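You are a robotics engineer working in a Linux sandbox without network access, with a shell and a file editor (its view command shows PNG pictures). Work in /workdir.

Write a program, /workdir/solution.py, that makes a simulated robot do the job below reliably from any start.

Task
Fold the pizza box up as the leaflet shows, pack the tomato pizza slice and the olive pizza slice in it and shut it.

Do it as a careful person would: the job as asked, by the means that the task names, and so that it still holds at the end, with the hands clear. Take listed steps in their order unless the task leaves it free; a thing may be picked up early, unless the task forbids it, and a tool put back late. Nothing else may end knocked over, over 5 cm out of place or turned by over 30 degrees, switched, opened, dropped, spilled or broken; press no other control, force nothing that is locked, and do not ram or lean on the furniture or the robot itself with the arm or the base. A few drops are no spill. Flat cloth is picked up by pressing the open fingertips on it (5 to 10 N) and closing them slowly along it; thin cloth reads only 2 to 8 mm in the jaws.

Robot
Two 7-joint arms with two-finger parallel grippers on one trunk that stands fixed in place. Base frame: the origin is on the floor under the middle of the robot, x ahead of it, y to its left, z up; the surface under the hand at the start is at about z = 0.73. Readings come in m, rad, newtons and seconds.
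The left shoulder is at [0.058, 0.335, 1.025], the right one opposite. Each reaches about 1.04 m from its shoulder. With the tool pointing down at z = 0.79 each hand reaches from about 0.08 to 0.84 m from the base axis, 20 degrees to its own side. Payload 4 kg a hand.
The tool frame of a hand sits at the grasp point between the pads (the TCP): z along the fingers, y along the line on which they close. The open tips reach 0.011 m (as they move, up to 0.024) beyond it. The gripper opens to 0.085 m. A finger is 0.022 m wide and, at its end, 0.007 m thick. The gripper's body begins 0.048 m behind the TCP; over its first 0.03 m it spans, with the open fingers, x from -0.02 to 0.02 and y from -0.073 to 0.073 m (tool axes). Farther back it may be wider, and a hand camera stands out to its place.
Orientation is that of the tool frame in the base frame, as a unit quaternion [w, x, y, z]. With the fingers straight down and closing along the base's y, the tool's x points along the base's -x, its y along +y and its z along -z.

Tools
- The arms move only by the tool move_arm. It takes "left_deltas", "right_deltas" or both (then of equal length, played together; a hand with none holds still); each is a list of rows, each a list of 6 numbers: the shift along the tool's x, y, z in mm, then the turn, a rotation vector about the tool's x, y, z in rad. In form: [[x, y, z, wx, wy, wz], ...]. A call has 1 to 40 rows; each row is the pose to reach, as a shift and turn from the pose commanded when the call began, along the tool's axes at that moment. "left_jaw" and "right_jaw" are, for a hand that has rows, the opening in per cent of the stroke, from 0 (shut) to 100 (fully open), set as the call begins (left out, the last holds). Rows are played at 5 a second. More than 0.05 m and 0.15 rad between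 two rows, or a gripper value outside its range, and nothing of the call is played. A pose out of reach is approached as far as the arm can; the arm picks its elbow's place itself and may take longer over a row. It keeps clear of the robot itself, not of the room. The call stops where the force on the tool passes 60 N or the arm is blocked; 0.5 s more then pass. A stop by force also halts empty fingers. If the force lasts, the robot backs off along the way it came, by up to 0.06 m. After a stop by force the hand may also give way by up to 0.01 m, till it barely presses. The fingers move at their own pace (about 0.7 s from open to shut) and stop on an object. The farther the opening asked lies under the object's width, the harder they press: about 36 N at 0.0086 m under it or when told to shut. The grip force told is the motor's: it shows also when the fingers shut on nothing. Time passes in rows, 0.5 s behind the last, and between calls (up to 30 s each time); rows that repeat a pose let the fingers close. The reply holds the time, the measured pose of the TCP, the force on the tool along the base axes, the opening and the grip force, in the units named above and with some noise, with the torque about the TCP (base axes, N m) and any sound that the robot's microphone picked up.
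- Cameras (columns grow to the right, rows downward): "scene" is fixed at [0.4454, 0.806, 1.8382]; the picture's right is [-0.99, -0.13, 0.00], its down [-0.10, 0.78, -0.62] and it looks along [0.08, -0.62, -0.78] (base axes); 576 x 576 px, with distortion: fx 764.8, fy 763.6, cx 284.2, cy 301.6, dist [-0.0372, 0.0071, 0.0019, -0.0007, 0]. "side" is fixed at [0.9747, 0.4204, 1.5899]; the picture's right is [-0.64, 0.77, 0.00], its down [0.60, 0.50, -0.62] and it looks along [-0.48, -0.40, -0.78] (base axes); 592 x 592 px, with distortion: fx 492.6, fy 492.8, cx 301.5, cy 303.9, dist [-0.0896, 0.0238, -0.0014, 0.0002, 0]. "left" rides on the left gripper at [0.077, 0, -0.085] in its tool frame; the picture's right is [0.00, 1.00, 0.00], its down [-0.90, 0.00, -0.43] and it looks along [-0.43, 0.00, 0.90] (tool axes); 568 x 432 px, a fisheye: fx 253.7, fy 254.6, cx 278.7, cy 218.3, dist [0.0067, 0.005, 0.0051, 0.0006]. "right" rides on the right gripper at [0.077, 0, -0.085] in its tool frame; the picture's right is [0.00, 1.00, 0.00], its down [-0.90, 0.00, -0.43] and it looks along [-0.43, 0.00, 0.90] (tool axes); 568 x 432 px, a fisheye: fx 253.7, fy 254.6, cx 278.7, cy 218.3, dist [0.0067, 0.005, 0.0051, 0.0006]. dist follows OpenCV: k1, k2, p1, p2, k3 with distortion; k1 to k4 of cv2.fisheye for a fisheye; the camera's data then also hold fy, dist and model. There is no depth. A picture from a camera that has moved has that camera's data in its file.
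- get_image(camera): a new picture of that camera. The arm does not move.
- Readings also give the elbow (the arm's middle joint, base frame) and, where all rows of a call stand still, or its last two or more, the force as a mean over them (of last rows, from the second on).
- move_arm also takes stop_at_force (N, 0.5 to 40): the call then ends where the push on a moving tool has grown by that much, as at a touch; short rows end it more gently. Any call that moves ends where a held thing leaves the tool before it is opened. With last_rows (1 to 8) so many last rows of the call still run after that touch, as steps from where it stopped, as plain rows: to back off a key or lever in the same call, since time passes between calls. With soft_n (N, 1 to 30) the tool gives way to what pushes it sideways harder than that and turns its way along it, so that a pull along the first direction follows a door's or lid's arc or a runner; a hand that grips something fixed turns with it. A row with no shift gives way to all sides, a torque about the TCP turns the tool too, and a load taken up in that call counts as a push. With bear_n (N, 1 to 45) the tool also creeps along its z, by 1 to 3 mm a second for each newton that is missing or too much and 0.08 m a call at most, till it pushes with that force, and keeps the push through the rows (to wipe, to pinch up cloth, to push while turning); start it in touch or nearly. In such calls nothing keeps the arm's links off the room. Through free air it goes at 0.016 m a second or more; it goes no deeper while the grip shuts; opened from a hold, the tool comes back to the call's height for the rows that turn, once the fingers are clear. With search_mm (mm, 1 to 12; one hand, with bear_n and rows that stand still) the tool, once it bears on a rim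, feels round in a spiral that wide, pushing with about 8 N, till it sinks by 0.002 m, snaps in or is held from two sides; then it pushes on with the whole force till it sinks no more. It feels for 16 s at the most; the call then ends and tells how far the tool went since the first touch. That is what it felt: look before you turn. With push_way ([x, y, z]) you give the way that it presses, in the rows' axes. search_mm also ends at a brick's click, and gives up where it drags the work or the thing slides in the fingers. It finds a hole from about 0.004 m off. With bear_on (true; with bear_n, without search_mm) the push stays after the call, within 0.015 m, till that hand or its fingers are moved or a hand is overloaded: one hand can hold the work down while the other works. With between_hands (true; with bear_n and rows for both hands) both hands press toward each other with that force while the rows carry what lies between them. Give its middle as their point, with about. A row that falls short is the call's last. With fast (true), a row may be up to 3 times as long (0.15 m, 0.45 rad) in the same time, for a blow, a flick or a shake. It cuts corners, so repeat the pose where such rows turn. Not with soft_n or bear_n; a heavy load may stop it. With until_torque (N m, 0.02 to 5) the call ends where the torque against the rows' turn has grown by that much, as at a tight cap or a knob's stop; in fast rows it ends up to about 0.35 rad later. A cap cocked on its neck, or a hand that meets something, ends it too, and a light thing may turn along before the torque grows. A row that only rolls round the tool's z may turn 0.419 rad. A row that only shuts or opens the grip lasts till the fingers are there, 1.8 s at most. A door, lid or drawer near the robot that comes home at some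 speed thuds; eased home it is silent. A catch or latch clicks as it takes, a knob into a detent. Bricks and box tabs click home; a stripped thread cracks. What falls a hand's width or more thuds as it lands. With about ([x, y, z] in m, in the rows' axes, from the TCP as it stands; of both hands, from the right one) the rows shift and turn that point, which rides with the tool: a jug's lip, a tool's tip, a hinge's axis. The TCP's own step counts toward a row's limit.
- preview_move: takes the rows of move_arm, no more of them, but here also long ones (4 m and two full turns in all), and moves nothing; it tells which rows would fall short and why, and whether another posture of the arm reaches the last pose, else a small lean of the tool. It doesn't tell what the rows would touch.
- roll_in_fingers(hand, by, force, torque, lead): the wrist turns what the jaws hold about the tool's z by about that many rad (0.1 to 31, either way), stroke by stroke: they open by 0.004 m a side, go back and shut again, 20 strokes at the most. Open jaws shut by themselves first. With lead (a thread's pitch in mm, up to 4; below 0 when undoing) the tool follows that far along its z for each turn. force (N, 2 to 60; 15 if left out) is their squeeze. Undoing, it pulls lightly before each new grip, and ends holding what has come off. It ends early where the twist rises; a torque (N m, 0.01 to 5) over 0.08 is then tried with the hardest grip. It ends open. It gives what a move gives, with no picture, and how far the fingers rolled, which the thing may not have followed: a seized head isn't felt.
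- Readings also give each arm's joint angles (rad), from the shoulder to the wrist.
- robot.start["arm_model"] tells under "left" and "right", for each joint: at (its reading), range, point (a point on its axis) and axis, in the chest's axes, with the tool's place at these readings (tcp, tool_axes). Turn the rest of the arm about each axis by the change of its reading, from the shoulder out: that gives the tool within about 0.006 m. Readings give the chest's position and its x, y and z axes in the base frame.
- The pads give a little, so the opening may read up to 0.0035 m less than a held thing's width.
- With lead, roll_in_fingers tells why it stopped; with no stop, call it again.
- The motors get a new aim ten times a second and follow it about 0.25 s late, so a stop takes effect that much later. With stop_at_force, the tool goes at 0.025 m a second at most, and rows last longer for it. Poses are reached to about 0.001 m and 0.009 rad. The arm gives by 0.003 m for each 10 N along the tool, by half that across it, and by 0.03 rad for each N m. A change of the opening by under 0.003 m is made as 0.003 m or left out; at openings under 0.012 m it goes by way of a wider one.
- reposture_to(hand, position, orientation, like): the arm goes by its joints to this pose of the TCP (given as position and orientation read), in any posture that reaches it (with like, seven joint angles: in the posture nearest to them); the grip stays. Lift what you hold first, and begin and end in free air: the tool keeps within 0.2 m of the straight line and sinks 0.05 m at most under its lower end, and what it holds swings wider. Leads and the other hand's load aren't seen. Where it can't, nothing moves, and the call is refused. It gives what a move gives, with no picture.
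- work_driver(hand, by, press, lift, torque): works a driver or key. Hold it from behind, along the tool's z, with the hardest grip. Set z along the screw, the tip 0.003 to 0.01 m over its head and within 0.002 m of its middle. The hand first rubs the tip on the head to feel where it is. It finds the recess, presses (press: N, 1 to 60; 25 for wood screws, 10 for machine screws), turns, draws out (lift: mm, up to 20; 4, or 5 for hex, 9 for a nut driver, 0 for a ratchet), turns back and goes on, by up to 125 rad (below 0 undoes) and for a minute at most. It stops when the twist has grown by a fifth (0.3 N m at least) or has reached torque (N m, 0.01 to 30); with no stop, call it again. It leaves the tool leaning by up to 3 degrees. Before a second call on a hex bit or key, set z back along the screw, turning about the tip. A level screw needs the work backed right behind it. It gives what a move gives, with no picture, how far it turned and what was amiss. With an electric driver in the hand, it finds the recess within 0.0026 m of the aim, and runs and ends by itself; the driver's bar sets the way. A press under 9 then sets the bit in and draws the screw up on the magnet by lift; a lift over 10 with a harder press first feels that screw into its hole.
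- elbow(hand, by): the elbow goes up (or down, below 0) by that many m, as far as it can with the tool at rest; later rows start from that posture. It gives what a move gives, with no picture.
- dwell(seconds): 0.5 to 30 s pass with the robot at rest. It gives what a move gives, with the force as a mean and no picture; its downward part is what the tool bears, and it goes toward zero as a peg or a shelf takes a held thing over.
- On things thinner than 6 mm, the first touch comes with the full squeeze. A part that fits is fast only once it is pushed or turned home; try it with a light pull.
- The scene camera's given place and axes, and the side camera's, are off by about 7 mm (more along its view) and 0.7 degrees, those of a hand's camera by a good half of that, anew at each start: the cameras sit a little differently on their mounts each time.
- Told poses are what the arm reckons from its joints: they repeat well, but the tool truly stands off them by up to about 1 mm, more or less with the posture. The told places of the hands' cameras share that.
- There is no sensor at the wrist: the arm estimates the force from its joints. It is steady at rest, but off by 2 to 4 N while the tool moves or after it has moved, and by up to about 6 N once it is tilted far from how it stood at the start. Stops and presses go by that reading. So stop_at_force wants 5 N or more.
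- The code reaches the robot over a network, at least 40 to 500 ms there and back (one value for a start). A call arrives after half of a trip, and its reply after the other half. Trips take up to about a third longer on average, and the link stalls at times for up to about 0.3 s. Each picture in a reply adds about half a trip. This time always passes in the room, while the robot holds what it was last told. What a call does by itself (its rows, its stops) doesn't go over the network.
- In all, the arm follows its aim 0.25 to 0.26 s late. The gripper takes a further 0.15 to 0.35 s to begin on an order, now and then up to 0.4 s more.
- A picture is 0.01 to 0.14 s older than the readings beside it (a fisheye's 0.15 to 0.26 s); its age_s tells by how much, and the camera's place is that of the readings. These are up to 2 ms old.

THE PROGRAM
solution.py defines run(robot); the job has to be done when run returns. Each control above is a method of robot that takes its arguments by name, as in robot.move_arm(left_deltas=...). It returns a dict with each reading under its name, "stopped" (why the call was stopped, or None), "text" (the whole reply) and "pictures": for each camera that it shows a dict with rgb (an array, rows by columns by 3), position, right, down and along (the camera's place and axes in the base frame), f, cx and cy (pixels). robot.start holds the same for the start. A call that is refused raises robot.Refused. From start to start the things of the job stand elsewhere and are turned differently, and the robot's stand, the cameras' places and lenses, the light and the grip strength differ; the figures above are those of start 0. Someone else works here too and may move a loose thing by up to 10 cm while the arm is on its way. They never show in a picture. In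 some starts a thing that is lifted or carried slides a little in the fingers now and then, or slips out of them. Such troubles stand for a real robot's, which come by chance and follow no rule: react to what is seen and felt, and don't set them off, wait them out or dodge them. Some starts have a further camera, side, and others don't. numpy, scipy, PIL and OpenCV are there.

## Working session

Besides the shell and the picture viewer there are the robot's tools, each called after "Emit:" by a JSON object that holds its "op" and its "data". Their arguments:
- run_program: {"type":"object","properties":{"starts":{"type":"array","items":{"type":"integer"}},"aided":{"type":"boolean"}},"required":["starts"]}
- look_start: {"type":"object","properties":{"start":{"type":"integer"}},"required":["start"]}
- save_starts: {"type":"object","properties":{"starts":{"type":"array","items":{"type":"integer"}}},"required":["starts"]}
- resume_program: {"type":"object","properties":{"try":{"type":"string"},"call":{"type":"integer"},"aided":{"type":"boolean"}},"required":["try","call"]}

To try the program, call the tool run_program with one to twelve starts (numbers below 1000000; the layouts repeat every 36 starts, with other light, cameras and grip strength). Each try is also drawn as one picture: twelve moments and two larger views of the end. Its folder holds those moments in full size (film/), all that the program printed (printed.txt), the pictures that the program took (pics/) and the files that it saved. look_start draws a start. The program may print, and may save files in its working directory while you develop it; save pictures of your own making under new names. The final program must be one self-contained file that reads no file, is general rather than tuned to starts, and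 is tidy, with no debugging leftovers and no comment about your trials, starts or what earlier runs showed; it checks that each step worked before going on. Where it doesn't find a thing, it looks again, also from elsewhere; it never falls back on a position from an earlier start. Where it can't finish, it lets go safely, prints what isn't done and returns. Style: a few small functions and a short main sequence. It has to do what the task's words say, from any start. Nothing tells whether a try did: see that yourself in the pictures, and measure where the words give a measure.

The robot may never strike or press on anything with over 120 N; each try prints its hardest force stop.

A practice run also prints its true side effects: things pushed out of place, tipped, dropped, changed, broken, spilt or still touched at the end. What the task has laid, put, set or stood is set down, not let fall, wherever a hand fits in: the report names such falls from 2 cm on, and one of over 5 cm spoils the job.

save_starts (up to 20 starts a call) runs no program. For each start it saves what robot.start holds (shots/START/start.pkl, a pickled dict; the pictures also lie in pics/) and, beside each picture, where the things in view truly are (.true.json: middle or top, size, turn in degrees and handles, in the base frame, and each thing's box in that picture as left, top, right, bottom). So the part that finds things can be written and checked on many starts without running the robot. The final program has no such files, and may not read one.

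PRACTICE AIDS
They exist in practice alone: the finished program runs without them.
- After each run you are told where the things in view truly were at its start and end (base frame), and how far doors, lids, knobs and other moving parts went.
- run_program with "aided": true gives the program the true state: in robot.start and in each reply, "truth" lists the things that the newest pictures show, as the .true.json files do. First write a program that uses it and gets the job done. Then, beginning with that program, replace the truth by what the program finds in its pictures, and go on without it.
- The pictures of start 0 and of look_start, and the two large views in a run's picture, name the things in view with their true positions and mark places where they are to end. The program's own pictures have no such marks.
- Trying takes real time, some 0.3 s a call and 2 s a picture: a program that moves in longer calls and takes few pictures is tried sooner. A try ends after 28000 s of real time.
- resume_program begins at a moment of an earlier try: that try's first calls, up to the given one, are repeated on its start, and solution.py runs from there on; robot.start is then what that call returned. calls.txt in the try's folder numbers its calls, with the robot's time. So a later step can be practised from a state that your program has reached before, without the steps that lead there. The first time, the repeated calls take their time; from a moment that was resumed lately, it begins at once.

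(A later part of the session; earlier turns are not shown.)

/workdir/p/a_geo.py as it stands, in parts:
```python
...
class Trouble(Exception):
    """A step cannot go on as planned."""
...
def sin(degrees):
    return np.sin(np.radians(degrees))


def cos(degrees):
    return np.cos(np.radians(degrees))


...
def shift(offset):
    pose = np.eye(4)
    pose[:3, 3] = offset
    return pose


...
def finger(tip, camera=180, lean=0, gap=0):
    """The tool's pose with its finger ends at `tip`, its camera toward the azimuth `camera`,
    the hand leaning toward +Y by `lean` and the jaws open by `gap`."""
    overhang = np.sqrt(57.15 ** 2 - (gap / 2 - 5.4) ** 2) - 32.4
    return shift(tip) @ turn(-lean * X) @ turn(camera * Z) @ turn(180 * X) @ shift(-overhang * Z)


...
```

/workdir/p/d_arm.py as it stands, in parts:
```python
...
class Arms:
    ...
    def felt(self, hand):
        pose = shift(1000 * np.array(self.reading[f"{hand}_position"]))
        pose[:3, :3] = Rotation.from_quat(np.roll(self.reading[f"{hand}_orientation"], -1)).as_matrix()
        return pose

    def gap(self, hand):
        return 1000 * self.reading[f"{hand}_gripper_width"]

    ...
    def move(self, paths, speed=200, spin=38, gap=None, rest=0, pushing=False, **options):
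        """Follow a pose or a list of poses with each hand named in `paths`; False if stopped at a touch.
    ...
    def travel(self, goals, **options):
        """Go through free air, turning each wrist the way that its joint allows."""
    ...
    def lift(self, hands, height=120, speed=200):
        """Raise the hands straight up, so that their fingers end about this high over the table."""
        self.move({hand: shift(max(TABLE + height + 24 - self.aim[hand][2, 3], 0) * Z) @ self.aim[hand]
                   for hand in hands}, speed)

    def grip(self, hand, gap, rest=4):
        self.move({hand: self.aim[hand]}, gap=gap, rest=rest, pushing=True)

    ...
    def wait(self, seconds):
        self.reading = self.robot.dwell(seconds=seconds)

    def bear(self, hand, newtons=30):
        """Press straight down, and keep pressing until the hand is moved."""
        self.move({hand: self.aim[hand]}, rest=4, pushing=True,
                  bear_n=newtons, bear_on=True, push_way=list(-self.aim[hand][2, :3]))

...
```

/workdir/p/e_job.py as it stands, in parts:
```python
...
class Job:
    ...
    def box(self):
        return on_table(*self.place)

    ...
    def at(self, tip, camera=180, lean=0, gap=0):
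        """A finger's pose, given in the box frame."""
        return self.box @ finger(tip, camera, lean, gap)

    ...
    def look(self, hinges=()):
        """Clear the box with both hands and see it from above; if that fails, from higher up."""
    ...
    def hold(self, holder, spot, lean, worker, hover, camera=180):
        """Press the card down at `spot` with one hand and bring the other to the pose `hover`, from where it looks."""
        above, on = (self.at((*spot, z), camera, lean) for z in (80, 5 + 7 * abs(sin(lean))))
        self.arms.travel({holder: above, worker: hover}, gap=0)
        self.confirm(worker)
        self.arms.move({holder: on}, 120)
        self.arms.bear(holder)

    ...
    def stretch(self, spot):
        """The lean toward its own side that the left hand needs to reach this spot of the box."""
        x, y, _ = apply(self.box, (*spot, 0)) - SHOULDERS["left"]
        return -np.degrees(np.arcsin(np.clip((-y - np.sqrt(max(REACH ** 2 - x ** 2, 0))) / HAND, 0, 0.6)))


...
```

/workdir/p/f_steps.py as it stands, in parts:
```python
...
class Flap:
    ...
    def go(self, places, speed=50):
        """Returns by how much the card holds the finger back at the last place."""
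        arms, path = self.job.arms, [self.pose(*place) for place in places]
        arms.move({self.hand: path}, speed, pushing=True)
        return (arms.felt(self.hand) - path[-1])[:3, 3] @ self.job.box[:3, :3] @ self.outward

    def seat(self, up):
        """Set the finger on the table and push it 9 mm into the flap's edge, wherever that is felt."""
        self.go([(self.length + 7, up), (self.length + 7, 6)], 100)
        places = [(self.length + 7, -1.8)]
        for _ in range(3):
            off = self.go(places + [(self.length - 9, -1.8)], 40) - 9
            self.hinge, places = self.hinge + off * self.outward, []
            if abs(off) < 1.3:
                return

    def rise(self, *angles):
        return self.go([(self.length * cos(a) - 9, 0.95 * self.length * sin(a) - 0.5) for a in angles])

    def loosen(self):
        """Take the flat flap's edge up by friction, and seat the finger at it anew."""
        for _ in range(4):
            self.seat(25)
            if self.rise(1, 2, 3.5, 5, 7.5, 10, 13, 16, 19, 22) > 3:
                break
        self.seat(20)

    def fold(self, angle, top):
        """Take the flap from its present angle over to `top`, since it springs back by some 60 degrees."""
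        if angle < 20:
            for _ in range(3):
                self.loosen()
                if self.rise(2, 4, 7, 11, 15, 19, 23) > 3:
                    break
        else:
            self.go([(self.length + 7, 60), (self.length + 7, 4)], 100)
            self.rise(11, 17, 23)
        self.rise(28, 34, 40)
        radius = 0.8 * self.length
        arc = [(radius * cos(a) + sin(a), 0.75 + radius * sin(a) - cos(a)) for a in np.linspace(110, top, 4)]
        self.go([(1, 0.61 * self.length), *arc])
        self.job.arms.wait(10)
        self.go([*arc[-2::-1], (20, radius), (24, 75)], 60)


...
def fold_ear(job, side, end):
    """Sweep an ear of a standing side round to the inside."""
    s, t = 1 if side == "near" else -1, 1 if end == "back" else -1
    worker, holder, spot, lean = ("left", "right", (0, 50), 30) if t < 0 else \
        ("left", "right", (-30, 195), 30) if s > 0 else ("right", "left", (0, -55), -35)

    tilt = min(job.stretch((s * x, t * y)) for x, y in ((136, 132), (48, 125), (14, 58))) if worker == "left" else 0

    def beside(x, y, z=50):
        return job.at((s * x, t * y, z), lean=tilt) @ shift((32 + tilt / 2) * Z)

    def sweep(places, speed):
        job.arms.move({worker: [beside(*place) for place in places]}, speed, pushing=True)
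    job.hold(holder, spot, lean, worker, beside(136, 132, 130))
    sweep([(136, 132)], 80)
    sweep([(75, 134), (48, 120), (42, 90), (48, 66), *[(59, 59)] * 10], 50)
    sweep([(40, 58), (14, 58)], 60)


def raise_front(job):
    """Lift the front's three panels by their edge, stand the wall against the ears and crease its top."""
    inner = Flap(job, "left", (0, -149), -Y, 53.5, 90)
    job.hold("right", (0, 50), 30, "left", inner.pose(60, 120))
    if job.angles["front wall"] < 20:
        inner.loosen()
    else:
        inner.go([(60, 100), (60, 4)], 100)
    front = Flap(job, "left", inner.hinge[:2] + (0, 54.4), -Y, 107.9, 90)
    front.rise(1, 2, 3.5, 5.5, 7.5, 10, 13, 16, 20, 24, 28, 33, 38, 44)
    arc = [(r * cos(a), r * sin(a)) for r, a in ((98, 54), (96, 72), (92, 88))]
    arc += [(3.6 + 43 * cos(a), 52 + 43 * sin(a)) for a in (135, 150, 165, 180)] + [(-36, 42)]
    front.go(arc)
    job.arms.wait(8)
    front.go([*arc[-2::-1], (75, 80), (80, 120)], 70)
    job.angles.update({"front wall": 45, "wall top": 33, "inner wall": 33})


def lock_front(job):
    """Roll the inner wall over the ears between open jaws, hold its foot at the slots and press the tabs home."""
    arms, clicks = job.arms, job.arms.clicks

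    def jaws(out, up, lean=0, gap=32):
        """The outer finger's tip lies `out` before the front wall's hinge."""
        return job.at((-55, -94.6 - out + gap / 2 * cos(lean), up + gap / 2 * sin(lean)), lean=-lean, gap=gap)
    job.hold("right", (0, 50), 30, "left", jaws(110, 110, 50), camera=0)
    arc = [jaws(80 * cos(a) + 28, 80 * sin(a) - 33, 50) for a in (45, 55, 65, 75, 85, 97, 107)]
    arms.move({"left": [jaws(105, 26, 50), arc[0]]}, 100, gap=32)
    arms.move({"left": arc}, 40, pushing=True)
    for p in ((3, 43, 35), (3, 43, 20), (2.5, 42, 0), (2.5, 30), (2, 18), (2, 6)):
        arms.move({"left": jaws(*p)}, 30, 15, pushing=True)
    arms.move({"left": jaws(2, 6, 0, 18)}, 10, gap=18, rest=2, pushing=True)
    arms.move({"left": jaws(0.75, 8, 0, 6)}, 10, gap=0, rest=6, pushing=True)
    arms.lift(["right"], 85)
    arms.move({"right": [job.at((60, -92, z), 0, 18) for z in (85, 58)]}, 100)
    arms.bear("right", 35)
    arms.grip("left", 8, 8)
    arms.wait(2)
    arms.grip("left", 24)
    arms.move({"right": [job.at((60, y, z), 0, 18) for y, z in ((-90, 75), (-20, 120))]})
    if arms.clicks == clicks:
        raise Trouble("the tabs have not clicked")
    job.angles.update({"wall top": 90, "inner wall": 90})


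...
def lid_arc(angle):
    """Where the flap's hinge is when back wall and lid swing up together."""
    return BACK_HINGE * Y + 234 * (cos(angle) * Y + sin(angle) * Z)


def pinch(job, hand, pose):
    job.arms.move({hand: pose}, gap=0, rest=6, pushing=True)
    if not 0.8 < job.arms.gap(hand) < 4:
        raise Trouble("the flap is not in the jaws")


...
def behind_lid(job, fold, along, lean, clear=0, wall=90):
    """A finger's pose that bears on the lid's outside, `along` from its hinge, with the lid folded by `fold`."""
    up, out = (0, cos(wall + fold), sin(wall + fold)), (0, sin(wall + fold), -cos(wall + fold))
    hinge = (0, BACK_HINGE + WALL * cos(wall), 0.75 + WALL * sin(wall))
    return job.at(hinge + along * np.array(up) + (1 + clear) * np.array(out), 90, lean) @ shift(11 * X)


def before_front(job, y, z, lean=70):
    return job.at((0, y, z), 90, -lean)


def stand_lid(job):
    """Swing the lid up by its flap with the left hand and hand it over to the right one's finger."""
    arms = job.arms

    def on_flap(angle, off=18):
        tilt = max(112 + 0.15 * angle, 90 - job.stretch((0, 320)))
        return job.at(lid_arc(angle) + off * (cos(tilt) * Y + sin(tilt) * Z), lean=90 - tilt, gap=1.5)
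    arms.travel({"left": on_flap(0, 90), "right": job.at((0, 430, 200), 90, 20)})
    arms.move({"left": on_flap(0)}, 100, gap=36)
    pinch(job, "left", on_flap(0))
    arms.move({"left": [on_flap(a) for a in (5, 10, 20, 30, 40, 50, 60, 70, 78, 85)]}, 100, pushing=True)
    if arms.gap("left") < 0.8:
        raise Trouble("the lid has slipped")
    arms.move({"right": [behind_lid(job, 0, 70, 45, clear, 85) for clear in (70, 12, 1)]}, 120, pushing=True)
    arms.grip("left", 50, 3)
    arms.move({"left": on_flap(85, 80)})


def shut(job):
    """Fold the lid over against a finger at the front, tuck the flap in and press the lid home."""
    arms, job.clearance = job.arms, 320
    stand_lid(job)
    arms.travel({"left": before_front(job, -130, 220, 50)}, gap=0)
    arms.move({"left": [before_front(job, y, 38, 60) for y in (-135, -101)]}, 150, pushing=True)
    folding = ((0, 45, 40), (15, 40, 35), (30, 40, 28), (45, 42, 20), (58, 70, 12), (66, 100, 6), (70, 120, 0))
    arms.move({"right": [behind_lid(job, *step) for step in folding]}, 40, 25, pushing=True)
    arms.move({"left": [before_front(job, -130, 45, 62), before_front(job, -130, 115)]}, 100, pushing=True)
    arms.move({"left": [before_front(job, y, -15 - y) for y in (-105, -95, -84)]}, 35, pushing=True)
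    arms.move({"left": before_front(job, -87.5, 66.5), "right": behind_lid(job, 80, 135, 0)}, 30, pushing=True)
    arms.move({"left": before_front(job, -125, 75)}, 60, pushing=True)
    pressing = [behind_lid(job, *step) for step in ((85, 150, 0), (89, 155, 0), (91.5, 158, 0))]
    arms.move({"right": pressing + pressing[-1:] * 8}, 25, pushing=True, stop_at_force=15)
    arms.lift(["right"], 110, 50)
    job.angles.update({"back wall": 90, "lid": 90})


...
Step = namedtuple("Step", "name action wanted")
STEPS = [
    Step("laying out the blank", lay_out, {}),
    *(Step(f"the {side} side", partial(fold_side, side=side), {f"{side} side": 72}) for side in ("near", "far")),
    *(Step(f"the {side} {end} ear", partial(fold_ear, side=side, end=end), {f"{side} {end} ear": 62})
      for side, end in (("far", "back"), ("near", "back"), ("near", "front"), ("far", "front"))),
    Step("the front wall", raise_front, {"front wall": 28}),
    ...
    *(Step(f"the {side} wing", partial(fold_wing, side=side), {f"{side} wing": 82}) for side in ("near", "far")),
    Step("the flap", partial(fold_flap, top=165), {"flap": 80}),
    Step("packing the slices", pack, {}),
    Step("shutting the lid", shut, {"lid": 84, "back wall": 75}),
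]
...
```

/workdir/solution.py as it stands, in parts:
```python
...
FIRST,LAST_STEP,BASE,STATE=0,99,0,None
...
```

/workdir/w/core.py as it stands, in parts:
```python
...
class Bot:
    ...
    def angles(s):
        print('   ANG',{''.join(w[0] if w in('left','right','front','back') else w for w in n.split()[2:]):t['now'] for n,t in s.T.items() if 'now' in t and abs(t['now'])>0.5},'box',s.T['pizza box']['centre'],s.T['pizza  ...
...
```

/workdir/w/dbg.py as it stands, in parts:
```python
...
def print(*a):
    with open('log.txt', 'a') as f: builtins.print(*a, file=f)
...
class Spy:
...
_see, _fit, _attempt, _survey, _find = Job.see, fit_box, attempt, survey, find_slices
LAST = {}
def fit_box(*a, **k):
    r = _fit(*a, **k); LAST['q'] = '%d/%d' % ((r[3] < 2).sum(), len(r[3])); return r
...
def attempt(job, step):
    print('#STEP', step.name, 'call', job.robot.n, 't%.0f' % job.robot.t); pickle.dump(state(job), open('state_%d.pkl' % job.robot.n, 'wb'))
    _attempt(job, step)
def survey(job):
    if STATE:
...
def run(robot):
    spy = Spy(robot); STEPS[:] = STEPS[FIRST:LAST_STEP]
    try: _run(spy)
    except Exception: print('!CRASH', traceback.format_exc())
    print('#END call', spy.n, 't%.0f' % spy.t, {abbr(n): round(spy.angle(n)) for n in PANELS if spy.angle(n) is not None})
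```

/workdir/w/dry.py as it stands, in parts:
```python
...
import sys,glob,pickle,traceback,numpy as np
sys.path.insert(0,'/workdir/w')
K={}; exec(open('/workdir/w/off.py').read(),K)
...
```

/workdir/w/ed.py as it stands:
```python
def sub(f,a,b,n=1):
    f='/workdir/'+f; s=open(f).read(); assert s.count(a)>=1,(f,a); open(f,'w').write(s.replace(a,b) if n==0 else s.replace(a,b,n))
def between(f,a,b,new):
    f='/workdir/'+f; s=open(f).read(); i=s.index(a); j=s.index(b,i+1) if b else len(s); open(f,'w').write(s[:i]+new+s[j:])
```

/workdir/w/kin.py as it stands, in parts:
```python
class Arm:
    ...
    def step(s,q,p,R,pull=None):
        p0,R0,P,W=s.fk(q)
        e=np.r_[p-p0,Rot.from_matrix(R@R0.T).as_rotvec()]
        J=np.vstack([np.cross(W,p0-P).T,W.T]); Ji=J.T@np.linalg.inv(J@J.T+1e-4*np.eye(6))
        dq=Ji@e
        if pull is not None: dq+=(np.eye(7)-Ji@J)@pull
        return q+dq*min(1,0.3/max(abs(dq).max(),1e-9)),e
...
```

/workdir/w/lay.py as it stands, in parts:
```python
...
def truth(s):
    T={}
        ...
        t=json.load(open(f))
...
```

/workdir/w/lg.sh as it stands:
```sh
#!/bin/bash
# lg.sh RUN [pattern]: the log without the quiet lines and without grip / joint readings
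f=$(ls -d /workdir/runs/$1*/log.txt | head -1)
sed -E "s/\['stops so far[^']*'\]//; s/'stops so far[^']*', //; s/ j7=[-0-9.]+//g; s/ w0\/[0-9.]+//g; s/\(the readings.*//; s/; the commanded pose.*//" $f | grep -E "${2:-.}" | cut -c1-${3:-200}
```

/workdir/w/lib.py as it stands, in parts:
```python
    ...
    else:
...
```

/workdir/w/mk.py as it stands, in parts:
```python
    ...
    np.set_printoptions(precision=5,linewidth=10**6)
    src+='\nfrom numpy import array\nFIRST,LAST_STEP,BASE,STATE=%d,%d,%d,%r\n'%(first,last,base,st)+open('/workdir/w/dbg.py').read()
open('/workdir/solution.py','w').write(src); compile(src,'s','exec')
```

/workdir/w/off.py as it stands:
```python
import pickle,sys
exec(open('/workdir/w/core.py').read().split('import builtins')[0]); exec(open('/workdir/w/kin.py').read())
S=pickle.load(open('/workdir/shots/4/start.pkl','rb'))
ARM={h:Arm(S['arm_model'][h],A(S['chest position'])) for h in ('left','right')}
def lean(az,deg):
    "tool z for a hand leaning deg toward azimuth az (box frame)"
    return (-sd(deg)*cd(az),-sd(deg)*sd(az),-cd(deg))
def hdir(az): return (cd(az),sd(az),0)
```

```bash
cd /workdir; cp -r p w/p_049; cat > w/x.py <<'EOF'
import sys; sys.path.insert(0,'/workdir/w')
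from ed import *
F='p/f_steps.py'
between(F,'    def seat(self, up):','    def rise(self','''    def seat(self, up):
        """Set the finger on the table and push it 9 mm into the flap's edge, wherever that is felt."""
        self.go([(self.length + 7, up), (self.length + 7, 6)], 100)
        places = [(self.length + 7, -3)]
        for _ in range(3):
            off = self.go(places + [(self.length - 9, -3)], 40) - 9
            if not 1.3 < abs(off) < 6.5:
                return
            self.hinge, places = self.hinge + off * self.outward, []

''')
between(F,'    def loosen(self):','        self.rise(28, 34, 40)','''    def loosen(self):
        """Take the flat flap's edge up by friction, and seat the finger at it anew."""
        for _ in range(4):
            self.seat(25)
            if self.rise(1, 2, 3.5, 5, 7.5, 10, 13, 16, 19, 22) > 3:
                return self.seat(20)
        raise Trouble("the edge does not come up")

    def fold(self, angle, top):
        """Take the flap from its present angle over to `top`, since it springs back by some 60 degrees."""
        if angle < 20:
            self.loosen()
            if self.rise(2, 4, 7, 11, 15, 19, 23) < 3:
                raise Trouble("the edge has slipped")
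        else:
            self.go([(self.length + 7, 60), (self.length + 7, 4)], 100)
            self.rise(11, 17, 23)
''')
between(F,'    def sweep(places, speed):','def raise_front','''    def sweep(places, speed):
        job.arms.move({worker: [beside(*place) for place in places]}, speed, pushing=True)
    job.hold(holder, spot, lean, worker, beside(136, 132, 130))
    low = 40 + tilt / 2 if t > 0 else 50
    sweep([(136, 132, low)], 80)
    sweep([(75, 134, low), (48, 120), (42, 90), (48, 66), *[(59, 59)] * 10], 50)
    sweep([(40, 58), (14, 58)], 60)
    if t > 0:
        sweep([(14, 58, 105), (125, 40, 105), (125, 40, 62)], 120)
        sweep([(101, 40, 62)] * 3 + [(120, 40, 62)], 40)


''')
sub(F,'"""Sweep an ear of a standing side round to the inside."""','"""Sweep an ear of a standing side round to the inside; after the back one, push the side upright again."""')
between(F,'    arms.bear("right", 35)','    if arms.clicks == clicks','''    arms.bear("right", 45)
    arms.grip("left", 8, 8)
    arms.wait(2)
    arms.grip("left", 85)
    arms.move({"left": jaws(22, 25, 0, 85)}, 100)
    arms.lift(["right"], 90)
''')
sub(F,'(("far", "back"), ("near", "back"), ("near", "front"), ("far", "front"))','(("near", "front"), ("far", "front"), ("near", "back"), ("far", "back"))')
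between(F,'def stand_lid(job):','    arms.move({"right": [behind_lid(job, *step) for step in folding]}','''def lift_lid(job):
    """Swing the lid half way up by its flap with the left hand and hand it over to the right one's finger."""
    arms = job.arms

    def on_flap(angle, off=18):
        tilt = max(112 + 0.9 * angle, 90 - job.stretch((0, 320)))
        return job.at(lid_arc(angle) + off * (cos(tilt) * Y + sin(tilt) * Z), lean=90 - tilt, gap=1.5)
    arms.travel({"left": on_flap(0, 90), "right": job.at((0, 430, 200), 90, 30)})
    arms.move({"left": on_flap(0)}, 100, gap=36)
    pinch(job, "left", on_flap(0))
    arms.move({"left": [on_flap(a) for a in (5, 10, 20, 30, 40, 48, 55)]}, 100, pushing=True)
    if arms.gap("left") < 0.8:
        raise Trouble("the lid has slipped")
    arms.move({"right": [behind_lid(job, 0, 70, 62, 50, 55) @ shift(-100 * Z),
                         *(behind_lid(job, 0, 70, 62, clear, 55) for clear in (25, 4))]}, 120, pushing=True)
    arms.grip("left", 50, 3)
    arms.move({"left": on_flap(55, 80)})


def shut(job):
    """Fold the lid over against a finger at the front, tuck the flap in and press the lid home."""
    arms, job.clearance = job.arms, 320
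    lift_lid(job)
    arms.travel({"left": before_front(job, -150, 200, 55)}, gap=0)
    arms.move({"left": [before_front(job, y, 38, 60) for y in (-165, -101)]}, 120, pushing=True)
    folding = ((0, 58, 52, 0, 72), (0, 45, 40), (15, 40, 35), (30, 40, 28), (45, 42, 20), (58, 70, 12), (66, 100, 6),
               (70, 120, 0))
''')
EOF
python3 w/x.py; python3 w/dry.py 3 19 28 27 6 2>&1 | tail -40
```

```text
layout 3 calls 243 t 565 edge 226 board 221 [341. -10. 180.]
    lay_out.drag {'gap': 999.0, 'miss': 0.23, 'lim': -0.04, 'ymin': -0.42, 'xmax': 0.6}
    look.lift {'gap': 3.0, 'miss': 0.0, 'lim': 0.19, 'ymin': -0.47, 'xmax': 0.62}
    look.travel {'gap': 5.01, 'miss': 0.0, 'lim': 0.25, 'ymin': -0.38, 'xmax': 0.56}
    lock_front {'gap': 3.4, 'miss': 0.0, 'lim': 0.2, 'ymin': -0.15, 'xmax': 0.56}
layout 19 calls 249 t 579 edge 176 board 8 [ 310. -127.  180.]
    look.lift {'gap': 3.0, 'miss': 0.14, 'lim': 0.06, 'ymin': -0.58, 'xmax': 0.58}
    look.travel {'gap': 5.01, 'miss': 0.05, 'lim': 0.15, 'ymin': -0.53, 'xmax': 0.52}
    lock_front {'gap': 3.4, 'miss': 0.0, 'lim': 0.07, 'ymin': -0.35, 'xmax': 0.51}
    shut.lift_lid {'gap': 32.89, 'miss': 0.0, 'lim': 0.33, 'ymin': -0.76, 'xmax': 0.41}
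layout 28 calls 243 t 570 edge 226 board -40 [ 341. -175.  180.]
    look.lift {'gap': 3.0, 'miss': 0.1, 'lim': 0.17, 'ymin': -0.63, 'xmax': 0.62}
    look.travel {'gap': 5.01, 'miss': 0.0, 'lim': 0.17, 'ymin': -0.58, 'xmax': 0.56}
    lock_front {'gap': 3.4, 'miss': 0.0, 'lim': 0.16, 'ymin': -0.4, 'xmax': 0.56}
    shut.lift_lid {'gap': 32.89, 'miss': 0.0, 'lim': 0.45, 'ymin': -0.8, 'xmax': 0.44}
layout 27 calls 267 t 609 edge 276 board 180 [391 -10 180]
    look.lift {'gap': 3.0, 'miss': 0.0, 'lim': 0.17, 'ymin': -0.47, 'xmax': 0.67}
    look.travel {'gap': 4.55, 'miss': 0.0, 'lim': 0.23, 'ymin': -0.38, 'xmax': 0.62}
    lock_front {'gap': 3.4, 'miss': 0.0, 'lim': 0.23, 'ymin': -0.19, 'xmax': 0.62}
layout 6 calls 243 t 565 edge 276 board -31 [ 391. -166.  180.]
    look.lift {'gap': 3.0, 'miss': 0.0, 'lim': 0.19, 'ymin': -0.62, 'xmax': 0.67}
    look.travel {'gap': 5.01, 'miss': 0.0, 'lim': 0.23, 'ymin': -0.57, 'xmax': 0.61}
    lock_front {'gap': 3.4, 'miss': 0.0, 'lim': 0.32, 'ymin': -0.39, 'xmax': 0.61}
    pack.pick {'gap': 999.0, 'miss': 0.0, 'lim': 0.89, 'ymin': -0.04, 'xmax': 0.71}
    shut.lift_lid {'gap': 32.89, 'miss': 0.0, 'lim': 0.46, 'ymin': -0.79, 'xmax': 0.49}
```

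```bash
cd /workdir; python3 - <<'EOF'
import sys; sys.path.insert(0,'w')
from lay import truth
import numpy as np
for s in range(36):
    T=truth(s); o=[]
    for n,t in T.items():
        if 'centre' in t and not n.startswith('pizza box ') and t['centre'][1]<-0.45: o.append((n,np.round(t['centre'],2).tolist(),t.get('size')))
    if o: print(s,o)
import cv2
from lib import *
ims=[cv2.resize(cv2.imread(f'shots/{s}/pics/000_side.png'),(520,520)) for s in (28,19,6)]
cv2.imwrite('w/a.png',np.hstack(ims))
EOF
```

```text
(no output)
```

View /workdir/w/a.png

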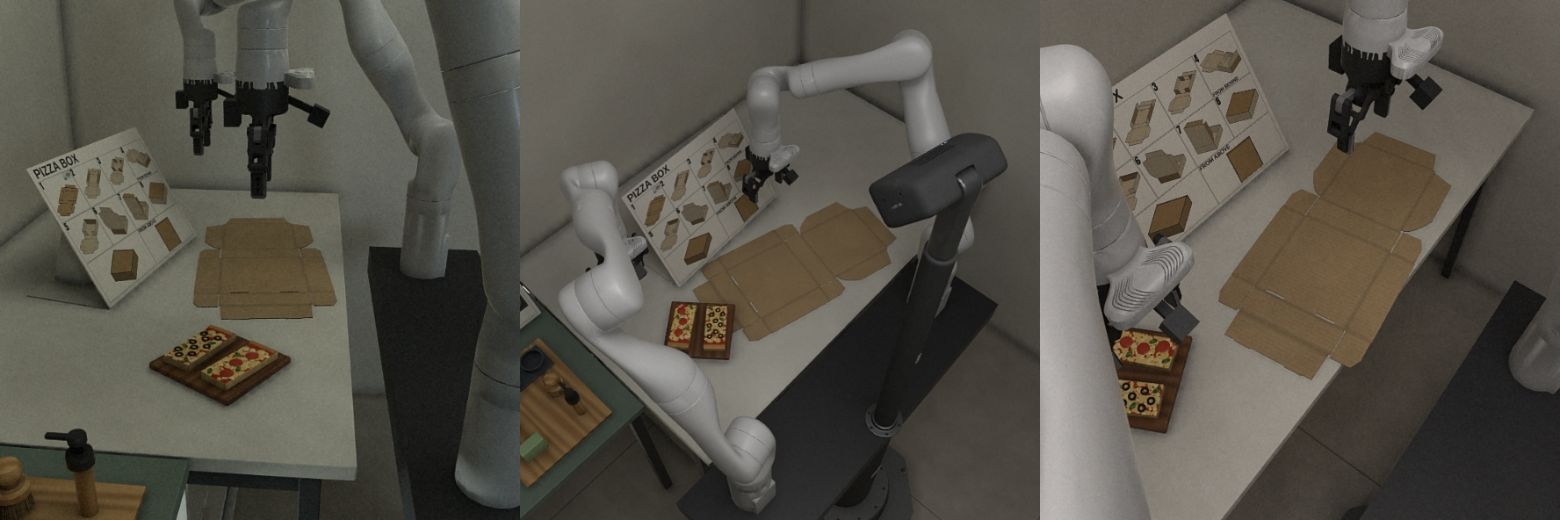

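```bash
cd /workdir; cat > w/x.py <<'EOF'
import sys; sys.path.insert(0,'/workdir/w')
from ed import *
F='p/f_steps.py'
between(F,'    arms.grip("left", 85)\n    arms.move({"left": jaws(22','    if arms.clicks == clicks','''    arms.lift(["right"], 75)
    arms.move({"right": job.at((60, 0, 120), 0, 18)})
    arms.grip("left", 85)
    arms.move({"left": jaws(22, 25, 0, 85)}, 100)
''')
sub(F,'job.at((0, 430, 200), 90, 30)','job.at((0, 320, 200), 90, 20)')
between(F,'    arms.move({"right": [behind_lid(job, 0, 70, 62, 50','    arms.grip("left", 50, 3)','''    under = [behind_lid(job, 0, 70, 62, clear, 55) for clear in (25, 4)]
    arms.move({"right": [job.at((0, 260, 125), 90, 42), *under]}, 120, pushing=True)
''')
# harness: several saved states in one build
open('/workdir/w/mk.py','w').write('''"""mk.py [final] | [first last [run:call ...]]: build solution.py"""
import sys,glob,pickle,re,numpy as np
src=''.join(open(f).read() for f in sorted(glob.glob('/workdir/p/*.py')))
a=sys.argv[1:]
if a!=['final']:
    first,last=(int(a[0]),int(a[1])) if a else (0,99); states=[]
    for rc in a[2:]:
        run,call=rc.split(':'); d=glob.glob(f'/workdir/runs/{run}*')[0]
        t=float(re.search(r'#STEP .* call %s t(\\d+)'%call,open(d+'/log.txt').read())[1])
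        states.append((t,int(call),pickle.load(open(f'{d}/state_{call}.pkl','rb'))))
    np.set_printoptions(precision=5,linewidth=10**6)
    src+='\\nfrom numpy import array\\nFIRST,LAST_STEP,STATES=%d,%d,%r\\nBASE,STATE=0,None\\n'%(first,last,states)+open('/workdir/w/dbg.py').read()
open('/workdir/solution.py','w').write(src); compile(src,'s','exec')
''')
sub('w/dbg.py','    spy = Spy(robot); STEPS','    global BASE, STATE\n    if STATES: _, BASE, STATE = min(STATES, key=lambda s: abs(s[0] - robot.start["t"]))\n    spy = Spy(robot); STEPS')
EOF
python3 w/x.py; python3 w/dry.py 19 28 2>&1 | tail; python3 w/mk.py 14 99 049_start39:337
```

```text
layout 19 calls 250 t 580 edge 176 board 8 [ 310. -127.  180.]
    shut.lift_lid {'gap': 5.73, 'miss': 0.0, 'lim': 0.29, 'ymin': -0.67, 'xmax': 0.41}
layout 28 calls 244 t 571 edge 226 board -40 [ 341. -175.  180.]
```

Emit:
{"op": "resume_program", "data": {"try": "049_start39", "call": 337, "aided": true}}

```text
start 39: the program ran to its end; ended at 740 s after 24 calls; force stops 0; side effects: none; picture: runs/050_start39/film.png
truly, at the start (base frame, m): pizza box middle [0.426, 0.0, 0.731], turned -153.0 degrees; tomato pizza slice middle [0.434, 0.372, 0.75], turned 14.0 degrees; pizza box inside top [0.427, -0.001, 0.732], turned -153.0 degrees; olive pizza slice middle [0.458, 0.289, 0.75], turned 19.0 degrees; bottle pump middle [0.551, 0.62, 0.796], turned 0.0 degrees; serving board middle [0.446, 0.33, 0.736], turned -74.0 degrees; pizza box right side middle [0.322, -0.054, 0.731], turned to 0.0 degrees (shut 90.0, open 0.0); pizza box front wall middle [0.371, 0.107, 0.731], turned to -0.0 degrees (shut 90.0, open 0.0); pizza box right front ear middle [0.267, 0.054, 0.731], turned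 to -0.0 degrees (shut 90.0, open 0.0); pizza box wall top middle [0.358, 0.132, 0.731], turned to -0.0 degrees (shut 90.0, open 0.0); pizza box back wall middle [0.482, -0.107, 0.731], turned to -0.0 degrees (shut 90.0, open 0.0); pizza box right back ear middle [0.378, -0.161, 0.731], turned to 0.0 degrees (shut 90.0, open 0.0); pizza box left side middle [0.53, 0.054, 0.731], turned to 0.0 degrees (shut 90.0, open 0.0); pizza box inner wall middle [0.345, 0.157, 0.731], turned to -0.0 degrees (shut 90.0, open 0.0); pizza box left front ear middle [0.474, 0.161, 0.731], turned to -0.0 degrees (shut 90.0, open 0.0); palm brush middle [0.63, 0.625, 0.774], turned 90.0 degrees
truly, at the end (base frame, m): pizza box middle [0.339, -0.01, 0.731], turned 179.0 degrees; tomato pizza slice middle [0.339, -0.062, 0.74], turned -1.0 degrees; pizza box inside top [0.339, -0.011, 0.732], turned 179.0 degrees; olive pizza slice middle [0.342, 0.013, 0.74], turned -1.0 degrees; pizza box back wall middle [0.338, -0.107, 0.757], turned to 84.2 degrees (shut 90.0, open 0.0); pizza box right back ear middle [0.274, -0.102, 0.757], turned to 89.3 degrees (shut 90.0, open 0.0); pizza box left back ear middle [0.401, -0.103, 0.757], turned to 89.3 degrees (shut 90.0, open 0.0); pizza box lid middle [0.339, -0.034, 0.834], turned to 61.7 degrees (shut 90.0, open 0.0); pizza box right lid wing middle [0.253, -0.018, 0.819], turned to 93.4 degrees (shut 90.0, open 0.0); pizza box left lid wing middle [0.425, -0.021, 0.819], turned to 93.7 degrees (shut 90.0, open 0.0); pizza box right side middle [0.248, -0.009, 0.757], turned to 89.3 degrees (shut 90.0, open 0.0); pizza box left side middle [0.43, -0.011, 0.757], turned to 89.3 degrees (shut 90.0, open 0.0); pizza box lid flap middle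 [0.34, 0.051, 0.865], turned to 96.5 degrees (shut 90.0, open 0.0); pizza box wall top middle [0.34, 0.083, 0.783], turned to 90.1 degrees (shut 90.0, open 0.0); pizza box inner wall middle [0.34, 0.08, 0.757], turned to 89.1 degrees (shut 90.0, open 0.0); pizza box front wall middle [0.34, 0.085, 0.757], turned to 89.5 degrees (shut 90.0, open 0.0)
truly, parts that move: pizza box right side turns from 90 (shut) to 0 (open) degrees: 0 at the start, 0 to 149.8 on the way, 89.3 at the end; pizza box front wall turns from 90 (shut) to 0 (open) degrees: -0 at the start, -0.1 to 91 on the way, 89.5 at the end; pizza box right front ear turns from 90 (shut) to 0 (open) degrees: -0 at the start, -27.7 to 149.4 on the way, 89.6 at the end; pizza box wall top turns from 90 (shut) to 0 (open) degrees: -0 at the start, -0 to 97.3 on the way, 90.1 at the end; pizza box back wall turns from 90 (shut) to 0 (open) degrees: -0 at the start, -3.9 to 90.5 on the way, 84.2 at the end; pizza box right back ear turns from 90 (shut) to 0 (open) degrees: 0 at the start, -27.7 to 151.4 on the way, 89.3 at the end; pizza box left side turns from 90 (shut) to 0 (open) degrees: 0 at the start, 0 to 150.5 on the way, 89.3 at the end; pizza box inner wall turns from 90 (shut) to 0 (open) degrees: -0 at the start, -0 to 107.3 on the way, 89.1 at the end
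```

```bash
cd /workdir; w/lg.sh 050 . 150 | sed -E 's/ (tomato|olive)\[[^]]*\]?//g'
```

```text
#STEP shutting the lid call 337 t675
 338 t679 lift_lid.travel l F[0, 1, 0] r F[0, 1, 0] fwall=90 wtop=90 iwall=89 flap=97 nside=89 nwing=93 nbear=83 nfear=90 fside=89 fwing=94 fbear=81 f
 339 t680 shut.lift_lid l F[0, 1, 0] w36/0.0  
 340 t683 lift_lid.pinch l F[0, 1, 0] w2/35.3 flap=111 
 341 t687 shut.lift_lid l F[1, 1, 1] w2/35.1 bwall=24 lid=35 flap=100 box[339, -11, 735, 179, 3]
 342 t690 shut.lift_lid r F[0, 1, 0] bwall=42 lid=15 flap=103 nbear=86 fbear=86 box[339, -10, 732, 179, 1]
 343 t692 lift_lid.grip l F[2, 0, 1] w50/0.0 lid=18 flap=98 
 344 t694 shut.lift_lid l F[0, 0, 0] w50/0.2  
 345 t697 shut.travel l F[2, -2, 1]  
 346 t700 shut l F[0, 1, 1]  
 347 t707 shut r F[-1, 0, 0] bwall=90 lid=69 
 348 t709 shut l F[0, 1, 1]  
 349 t712 shut l F[0, -1, 2] flap=106 
 350 t714 shut l F[2, 2, 2] r F[-2, -1, 2] lid=79 flap=110 
 351 t715 shut l F[-2, 0, 2] flap=97 
 352 t719 shut r F[0, 1, 2] lid=91 
 353 t721 shut.lift r F[-1, 0, 0] bwall=86 lid=74 
 354 t723 look.lift l F[0, 1, -1] r F[1, 0, 0] lid=62 
 355 t728 look.travel l F[2, 1, -1] r F[-2, 0, 1] nbear=89 
-357 see lr [340.2 -11.3 179.2] err [ 1.2 -1.3 -0.2] 607 bwall 85/84 lid 61/62 
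 358 t734 lift_lid.travel l F[0, 0, 1] r F[0, 2, 0] fbear=89 
 359 t735 shut.lift_lid l F[0, 0, -1] w36/0.0  
 360 t738 lift_lid.pinch l F[0, 0, -1]  
shutting the lid: the flap is not in the jaws
!361 t740 look.lift l F[1, 0, -2] r F[0, 1, 1]  ['stopped in row 6 (left hand): the arm was blocked (hand on the other arm)
Not done: stopped in row 6 (left hand): the arm was blocked (hand on the other arm)
#END call 361 t740 {'fwall': 90, 'wtop': 90, 'iwall': 89, 'bwall': 84, 'lid': 62, 'flap': 96, 'nside': 89, 'nwing': 93, 'nbear': 89, 'nfear': 90, 'fsi
```

```bash
cd /workdir; cat > w/x.py <<'EOF'
import sys; sys.path.insert(0,'/workdir/w')
from ed import *
F='p/f_steps.py'
sub(F,'tilt = max(112 + 0.9 * angle, 90 - job.stretch((0, 320)))','tilt = max(112, 90 - job.stretch((0, 320)))')
sub(F,'    arms.lift(["right"], 110, 50)\n','    arms.wait(10)\n    arms.lift(["right"], 110, 50)\n')
sub(F,'Step("shutting the lid", shut, {"lid": 84, "back wall": 75}),','Step("shutting the lid", shut, {"lid": 84, "back wall": 75}),')
sub('w/dbg.py','    _attempt(job, step)\n','''    if step.name.startswith('shut') and ONCE:
        step.action(job); job.look(step.wanted); job.arms.wait(30); job.look(step.wanted); return
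    _attempt(job, step)
''')
sub('w/dbg.py','LAST = {}\n','LAST = {}; ONCE = True\n')
EOF
python3 w/x.py; python3 w/mk.py 14 99 049_start39:337
```

```text
(no output)
```

Emit:
{"op": "resume_program", "data": {"try": "049_start39", "call": 337, "aided": true}}

```text
start 39: the program ran to its end; ended at 772 s after 26 calls; force stops 0; side effects: none; picture: runs/051_start39/film.png
truly, at the start (base frame, m): pizza box middle [0.426, 0.0, 0.731], turned -153.0 degrees; tomato pizza slice middle [0.434, 0.372, 0.75], turned 14.0 degrees; pizza box inside top [0.427, -0.001, 0.732], turned -153.0 degrees; olive pizza slice middle [0.458, 0.289, 0.75], turned 19.0 degrees; bottle pump middle [0.551, 0.62, 0.796], turned 0.0 degrees; serving board middle [0.446, 0.33, 0.736], turned -74.0 degrees; pizza box right side middle [0.322, -0.054, 0.731], turned to 0.0 degrees (shut 90.0, open 0.0); pizza box front wall middle [0.371, 0.107, 0.731], turned to -0.0 degrees (shut 90.0, open 0.0); pizza box right front ear middle [0.267, 0.054, 0.731], turned to -0.0 degrees (shut 90.0, open 0.0); pizza box wall top middle [0.358, 0.132, 0.731], turned to -0.0 degrees (shut 90.0, open 0.0); pizza box back wall middle [0.482, -0.107, 0.731], turned to -0.0 degrees (shut 90.0, open 0.0); pizza box right back ear middle [0.378, -0.161, 0.731], turned to 0.0 degrees (shut 90.0, open 0.0); pizza box left side middle [0.53, 0.054, 0.731], turned to 0.0 degrees (shut 90.0, open 0.0); pizza box inner wall middle [0.345, 0.157, 0.731], turned to -0.0 degrees (shut 90.0, open 0.0); pizza box left front ear middle [0.474, 0.161, 0.731], turned to -0.0 degrees (shut 90.0, open 0.0); palm brush middle [0.63, 0.625, 0.774], turned 90.0 degrees
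truly, at the end (base frame, m): pizza box middle [0.339, -0.009, 0.731], turned 179.0 degrees; tomato pizza slice middle [0.342, -0.074, 0.74], turned -1.0 degrees; pizza box inside top [0.339, -0.011, 0.732], turned 179.0 degrees; olive pizza slice middle [0.345, -0.002, 0.74], turned 1.0 degrees; pizza box lid flap middle [0.34, 0.06, 0.852], turned to 93.9 degrees (shut 90.0, open 0.0); pizza box lid middle [0.339, -0.029, 0.827], turned to 65.7 degrees (shut 90.0, open 0.0); pizza box right lid wing middle [0.253, -0.014, 0.811], turned to 93.4 degrees (shut 90.0, open 0.0); pizza box wall top middle [0.34, 0.083, 0.783], turned to 90.1 degrees (shut 90.0, open 0.0); pizza box left lid wing middle [0.425, -0.017, 0.811], turned to 93.7 degrees (shut 90.0, open 0.0); pizza box front wall middle [0.34, 0.085, 0.757], turned to 89.5 degrees (shut 90.0, open 0.0); pizza box back wall middle [0.338, -0.106, 0.757], turned to 85.0 degrees (shut 90.0, open 0.0); pizza box right back ear middle [0.274, -0.101, 0.757], turned to 89.3 degrees (shut 90.0, open 0.0); pizza box right side middle [0.248, -0.008, 0.757], turned to 89.3 degrees (shut 90.0, open 0.0); pizza box left back ear middle [0.401, -0.103, 0.757], turned to 89.3 degrees (shut 90.0, open 0.0); pizza box left side middle [0.43, -0.011, 0.757], turned to 89.3 degrees (shut 90.0, open 0.0); serving board middle [0.446, 0.33, 0.736], turned -74.0 degrees
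truly, parts that move: pizza box right side turns from 90 (shut) to 0 (open) degrees: 0 at the start, 0 to 89.3 on the way, 89.3 at the end; pizza box front wall turns from 90 (shut) to 0 (open) degrees: -0 at the start, -0 to 89.5 on the way, 89.5 at the end; pizza box right front ear turns from 90 (shut) to 0 (open) degrees: -0 at the start, -0 to -0 on the way, -0 at the end; pizza box wall top turns from 90 (shut) to 0 (open) degrees: -0 at the start, -0 to 90.2 on the way, 90.1 at the end; pizza box back wall turns from 90 (shut) to 0 (open) degrees: -0 at the start, -0 to 90.5 on the way, 85 at the end; pizza box right back ear turns from 90 (shut) to 0 (open) degrees: 0 at the start, 0 to 89.3 on the way, 89.3 at the end; pizza box left side turns from 90 (shut) to 0 (open) degrees: 0 at the start, 0 to 89.3 on the way, 89.3 at the end; pizza box inner wall turns from 90 (shut) to 0 (open) degrees: -0 at the start, -0 to 89.1 on the way, 89.1 at the end
```

```bash
cd /workdir; w/lg.sh 051 . 150 | sed -E 's/ (tomato|olive)\[[^]]*\]?//g' | tail -n +4
```

```text
 340 t683 lift_lid.pinch l F[0, 0, 0] w2/35.3 flap=111 
 341 t687 shut.lift_lid l F[0, 0, 0] w2/35.4 bwall=21 lid=38 flap=49 box[340, -13, 736, 179, 3]
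 342 t689 shut.lift_lid r F[0, 1, 0] bwall=26 lid=28 flap=54 box[340, -3, 738, 179, 4] 
 343 t692 lift_lid.grip l F[2, 0, 1] w50/0.0 bwall=31 lid=25 flap=72 fbear=85 box[340, 7, 731, 179, 0]
 344 t692 shut.lift_lid l F[1, -1, -1] w50/0.1 flap=76 
 345 t697 shut.travel l F[-1, 0, 2]  
 346 t699 shut l F[1, 0, 0] bwall=40 lid=23 nbear=86 box[339, -10, 731, 179, 0] 
 347 t706 shut r F[-1, 0, 0] bwall=90 lid=68 fbear=90 
 348 t708 shut l F[-1, 1, 3]  
 349 t711 shut l F[0, 2, 2] flap=106 
 350 t712 shut l F[2, 1, 0] r F[0, 0, 2] lid=79 flap=110 
 351 t714 shut l F[0, 0, 0] flap=96 
 352 t718 shut r F[0, 0, 1] lid=91 
 353 t729 shut.wait l F[0, 0, 0]  
 354 t730 shut.lift r F[0, 0, 0] bwall=86 lid=74 
 355 t732 look.lift l F[0, 0, 1] r F[-1, 0, 0] lid=66 
 356 t738 look.travel l F[2, 0, 0] r F[-1, 1, -1] nbear=89 
-358 see lr [340.2 -10.7 179.2] err [ 1.2 -1.3 -0. ] 599 bwall 86/85 lid 65/66 board[446, 330, 736, 286, 0]
 359 t770 wait l F[2, 0, 0]  
 360 t771 look.lift l F[2, 0, 0] r F[-1, 1, -1]  
 361 t772 look.travel l F[2, -1, 1] r F[-1, 1, -1]  
-363 see lr [340.4 -10.6 179.2] err [ 1.4 -1.2 -0.1] 579 bwall 86/85 lid 65/66 
#END call 363 t772 {'fwall': 90, 'wtop': 90, 'iwall': 89, 'bwall': 85, 'lid': 66, 'flap': 94, 'nside': 89, 'nwing': 93, 'nbear': 89, 'fside': 89, 'fwi
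```

```bash
cd /workdir; grep -h "#STEP" runs/049_start39/log.txt runs/049_start55/log.txt runs/049_start64/log.txt | tr '\n' ';'; cat > w/x.py <<'EOF'
import sys; sys.path.insert(0,'/workdir/w')
from ed import *
F='p/f_steps.py'
between(F,'    def on_flap(angle, off=18):','    pinch(job, "left"','''    def on_flap(angle, off=18):
        tilt = max(100 + 0.6 * angle, 90 - job.stretch((0, 330)))
        return job.at(lid_arc(angle) + off * (cos(tilt) * Y + sin(tilt) * Z), lean=90 - tilt, gap=1.5)
    flap = job.angles["flap"]
    edge = shift(job.box[:3, :3] @ (46 * (cos(flap) * Y + sin(flap) * Z))) @ on_flap(0, 0)
    arms.travel({"left": edge @ shift(-60 * Z), "right": job.at((0, 360, 220), 90, 20)})
    arms.move({"left": [edge @ shift(10 * Z), on_flap(0)]}, 60, gap=36, pushing=True)
''')
sub(F,'Step("the flap", partial(fold_flap, top=165), {"flap": 80}),','Step("the flap", partial(fold_flap, top=118), {"flap": 55}),')
EOF
python3 w/x.py; python3 w/dry.py 19 28 6 3 2>&1 | tail
```

```text
#STEP laying out the blank call 9 t25;#STEP the near side call 17 t40;#STEP the far side call 37 t78;#STEP the far back ear call 103 t210;#STEP the near back ear call 114 t231;#STEP the near front ear call 125 t251;#STEP the far front ear call 136 t270;#STEP the front wall call 147 t290;#STEP the inner wall call 164 t332;#STEP the back wall call 189 t383;#STEP the near wing call 230 t469;#STEP the far wing call 248 t509;#STEP the flap call 282 t574;#STEP packing the slices call 296 t610;#STEP shutting the lid call 337 t675;#STEP laying out the blank call 9 t25;#STEP the near side call 25 t56;#STEP the far side call 43 t97;#STEP the far back ear call 61 t146;#STEP the near back ear call 72 t170;#STEP the near front ear call 93 t211;#STEP the far front ear call 104 t234;#STEP the front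 wall call 115 t257;#STEP the inner wall call 132 t305;#STEP laying out the blank call 9 t24;#STEP the near side call 17 t37;#STEP the far side call 36 t74;#STEP the far back ear call 54 t120;#STEP the near back ear call 65 t140;layout 19 calls 251 t 591 edge 176 board 8 [ 310. -127.  180.]
layout 28 calls 245 t 582 edge 226 board -40 [ 341. -175.  180.]
layout 6 calls 245 t 577 edge 276 board -31 [ 391. -166.  180.]
    pack.pick {'gap': 999.0, 'miss': 0.0, 'lim': 0.89, 'ymin': -0.04, 'xmax': 0.71}
layout 3 calls 245 t 576 edge 226 board 221 [341. -10. 180.]
    lay_out.drag {'gap': 999.0, 'miss': 0.23, 'lim': -0.04, 'ymin': -0.42, 'xmax': 0.6}
    shut.lift_lid {'gap': 9.22, 'miss': 0.0, 'lim': 0.25, 'ymin': -0.53, 'xmax': 0.44}
```

```bash
cd /workdir; cat > w/x.py <<'EOF'
import sys; sys.path.insert(0,'/workdir/w')
from ed import *
F='p/f_steps.py'
between(F,'    arms.travel({"left": edge @','    pinch(job, "left"','''    arms.travel({"right": job.at((0, 370, 150), 90, 28)})
    arms.travel({"left": edge @ shift(-60 * Z)}, gap=36)
    arms.move({"left": [edge @ shift(10 * Z), on_flap(0)]}, 60, pushing=True)
''')
EOF
python3 w/x.py; python3 w/dry.py 28 3 2>&1 | tail; python3 w/mk.py
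```

```text
layout 28 calls 246 t 584 edge 226 board -40 [ 341. -175.  180.]
layout 3 calls 246 t 578 edge 226 board 221 [341. -10. 180.]
    lay_out.drag {'gap': 999.0, 'miss': 0.23, 'lim': -0.04, 'ymin': -0.42, 'xmax': 0.6}
    shut.lift_lid {'gap': 0.0, 'miss': 0.0, 'lim': 0.25, 'ymin': -0.56, 'xmax': 0.44}
```

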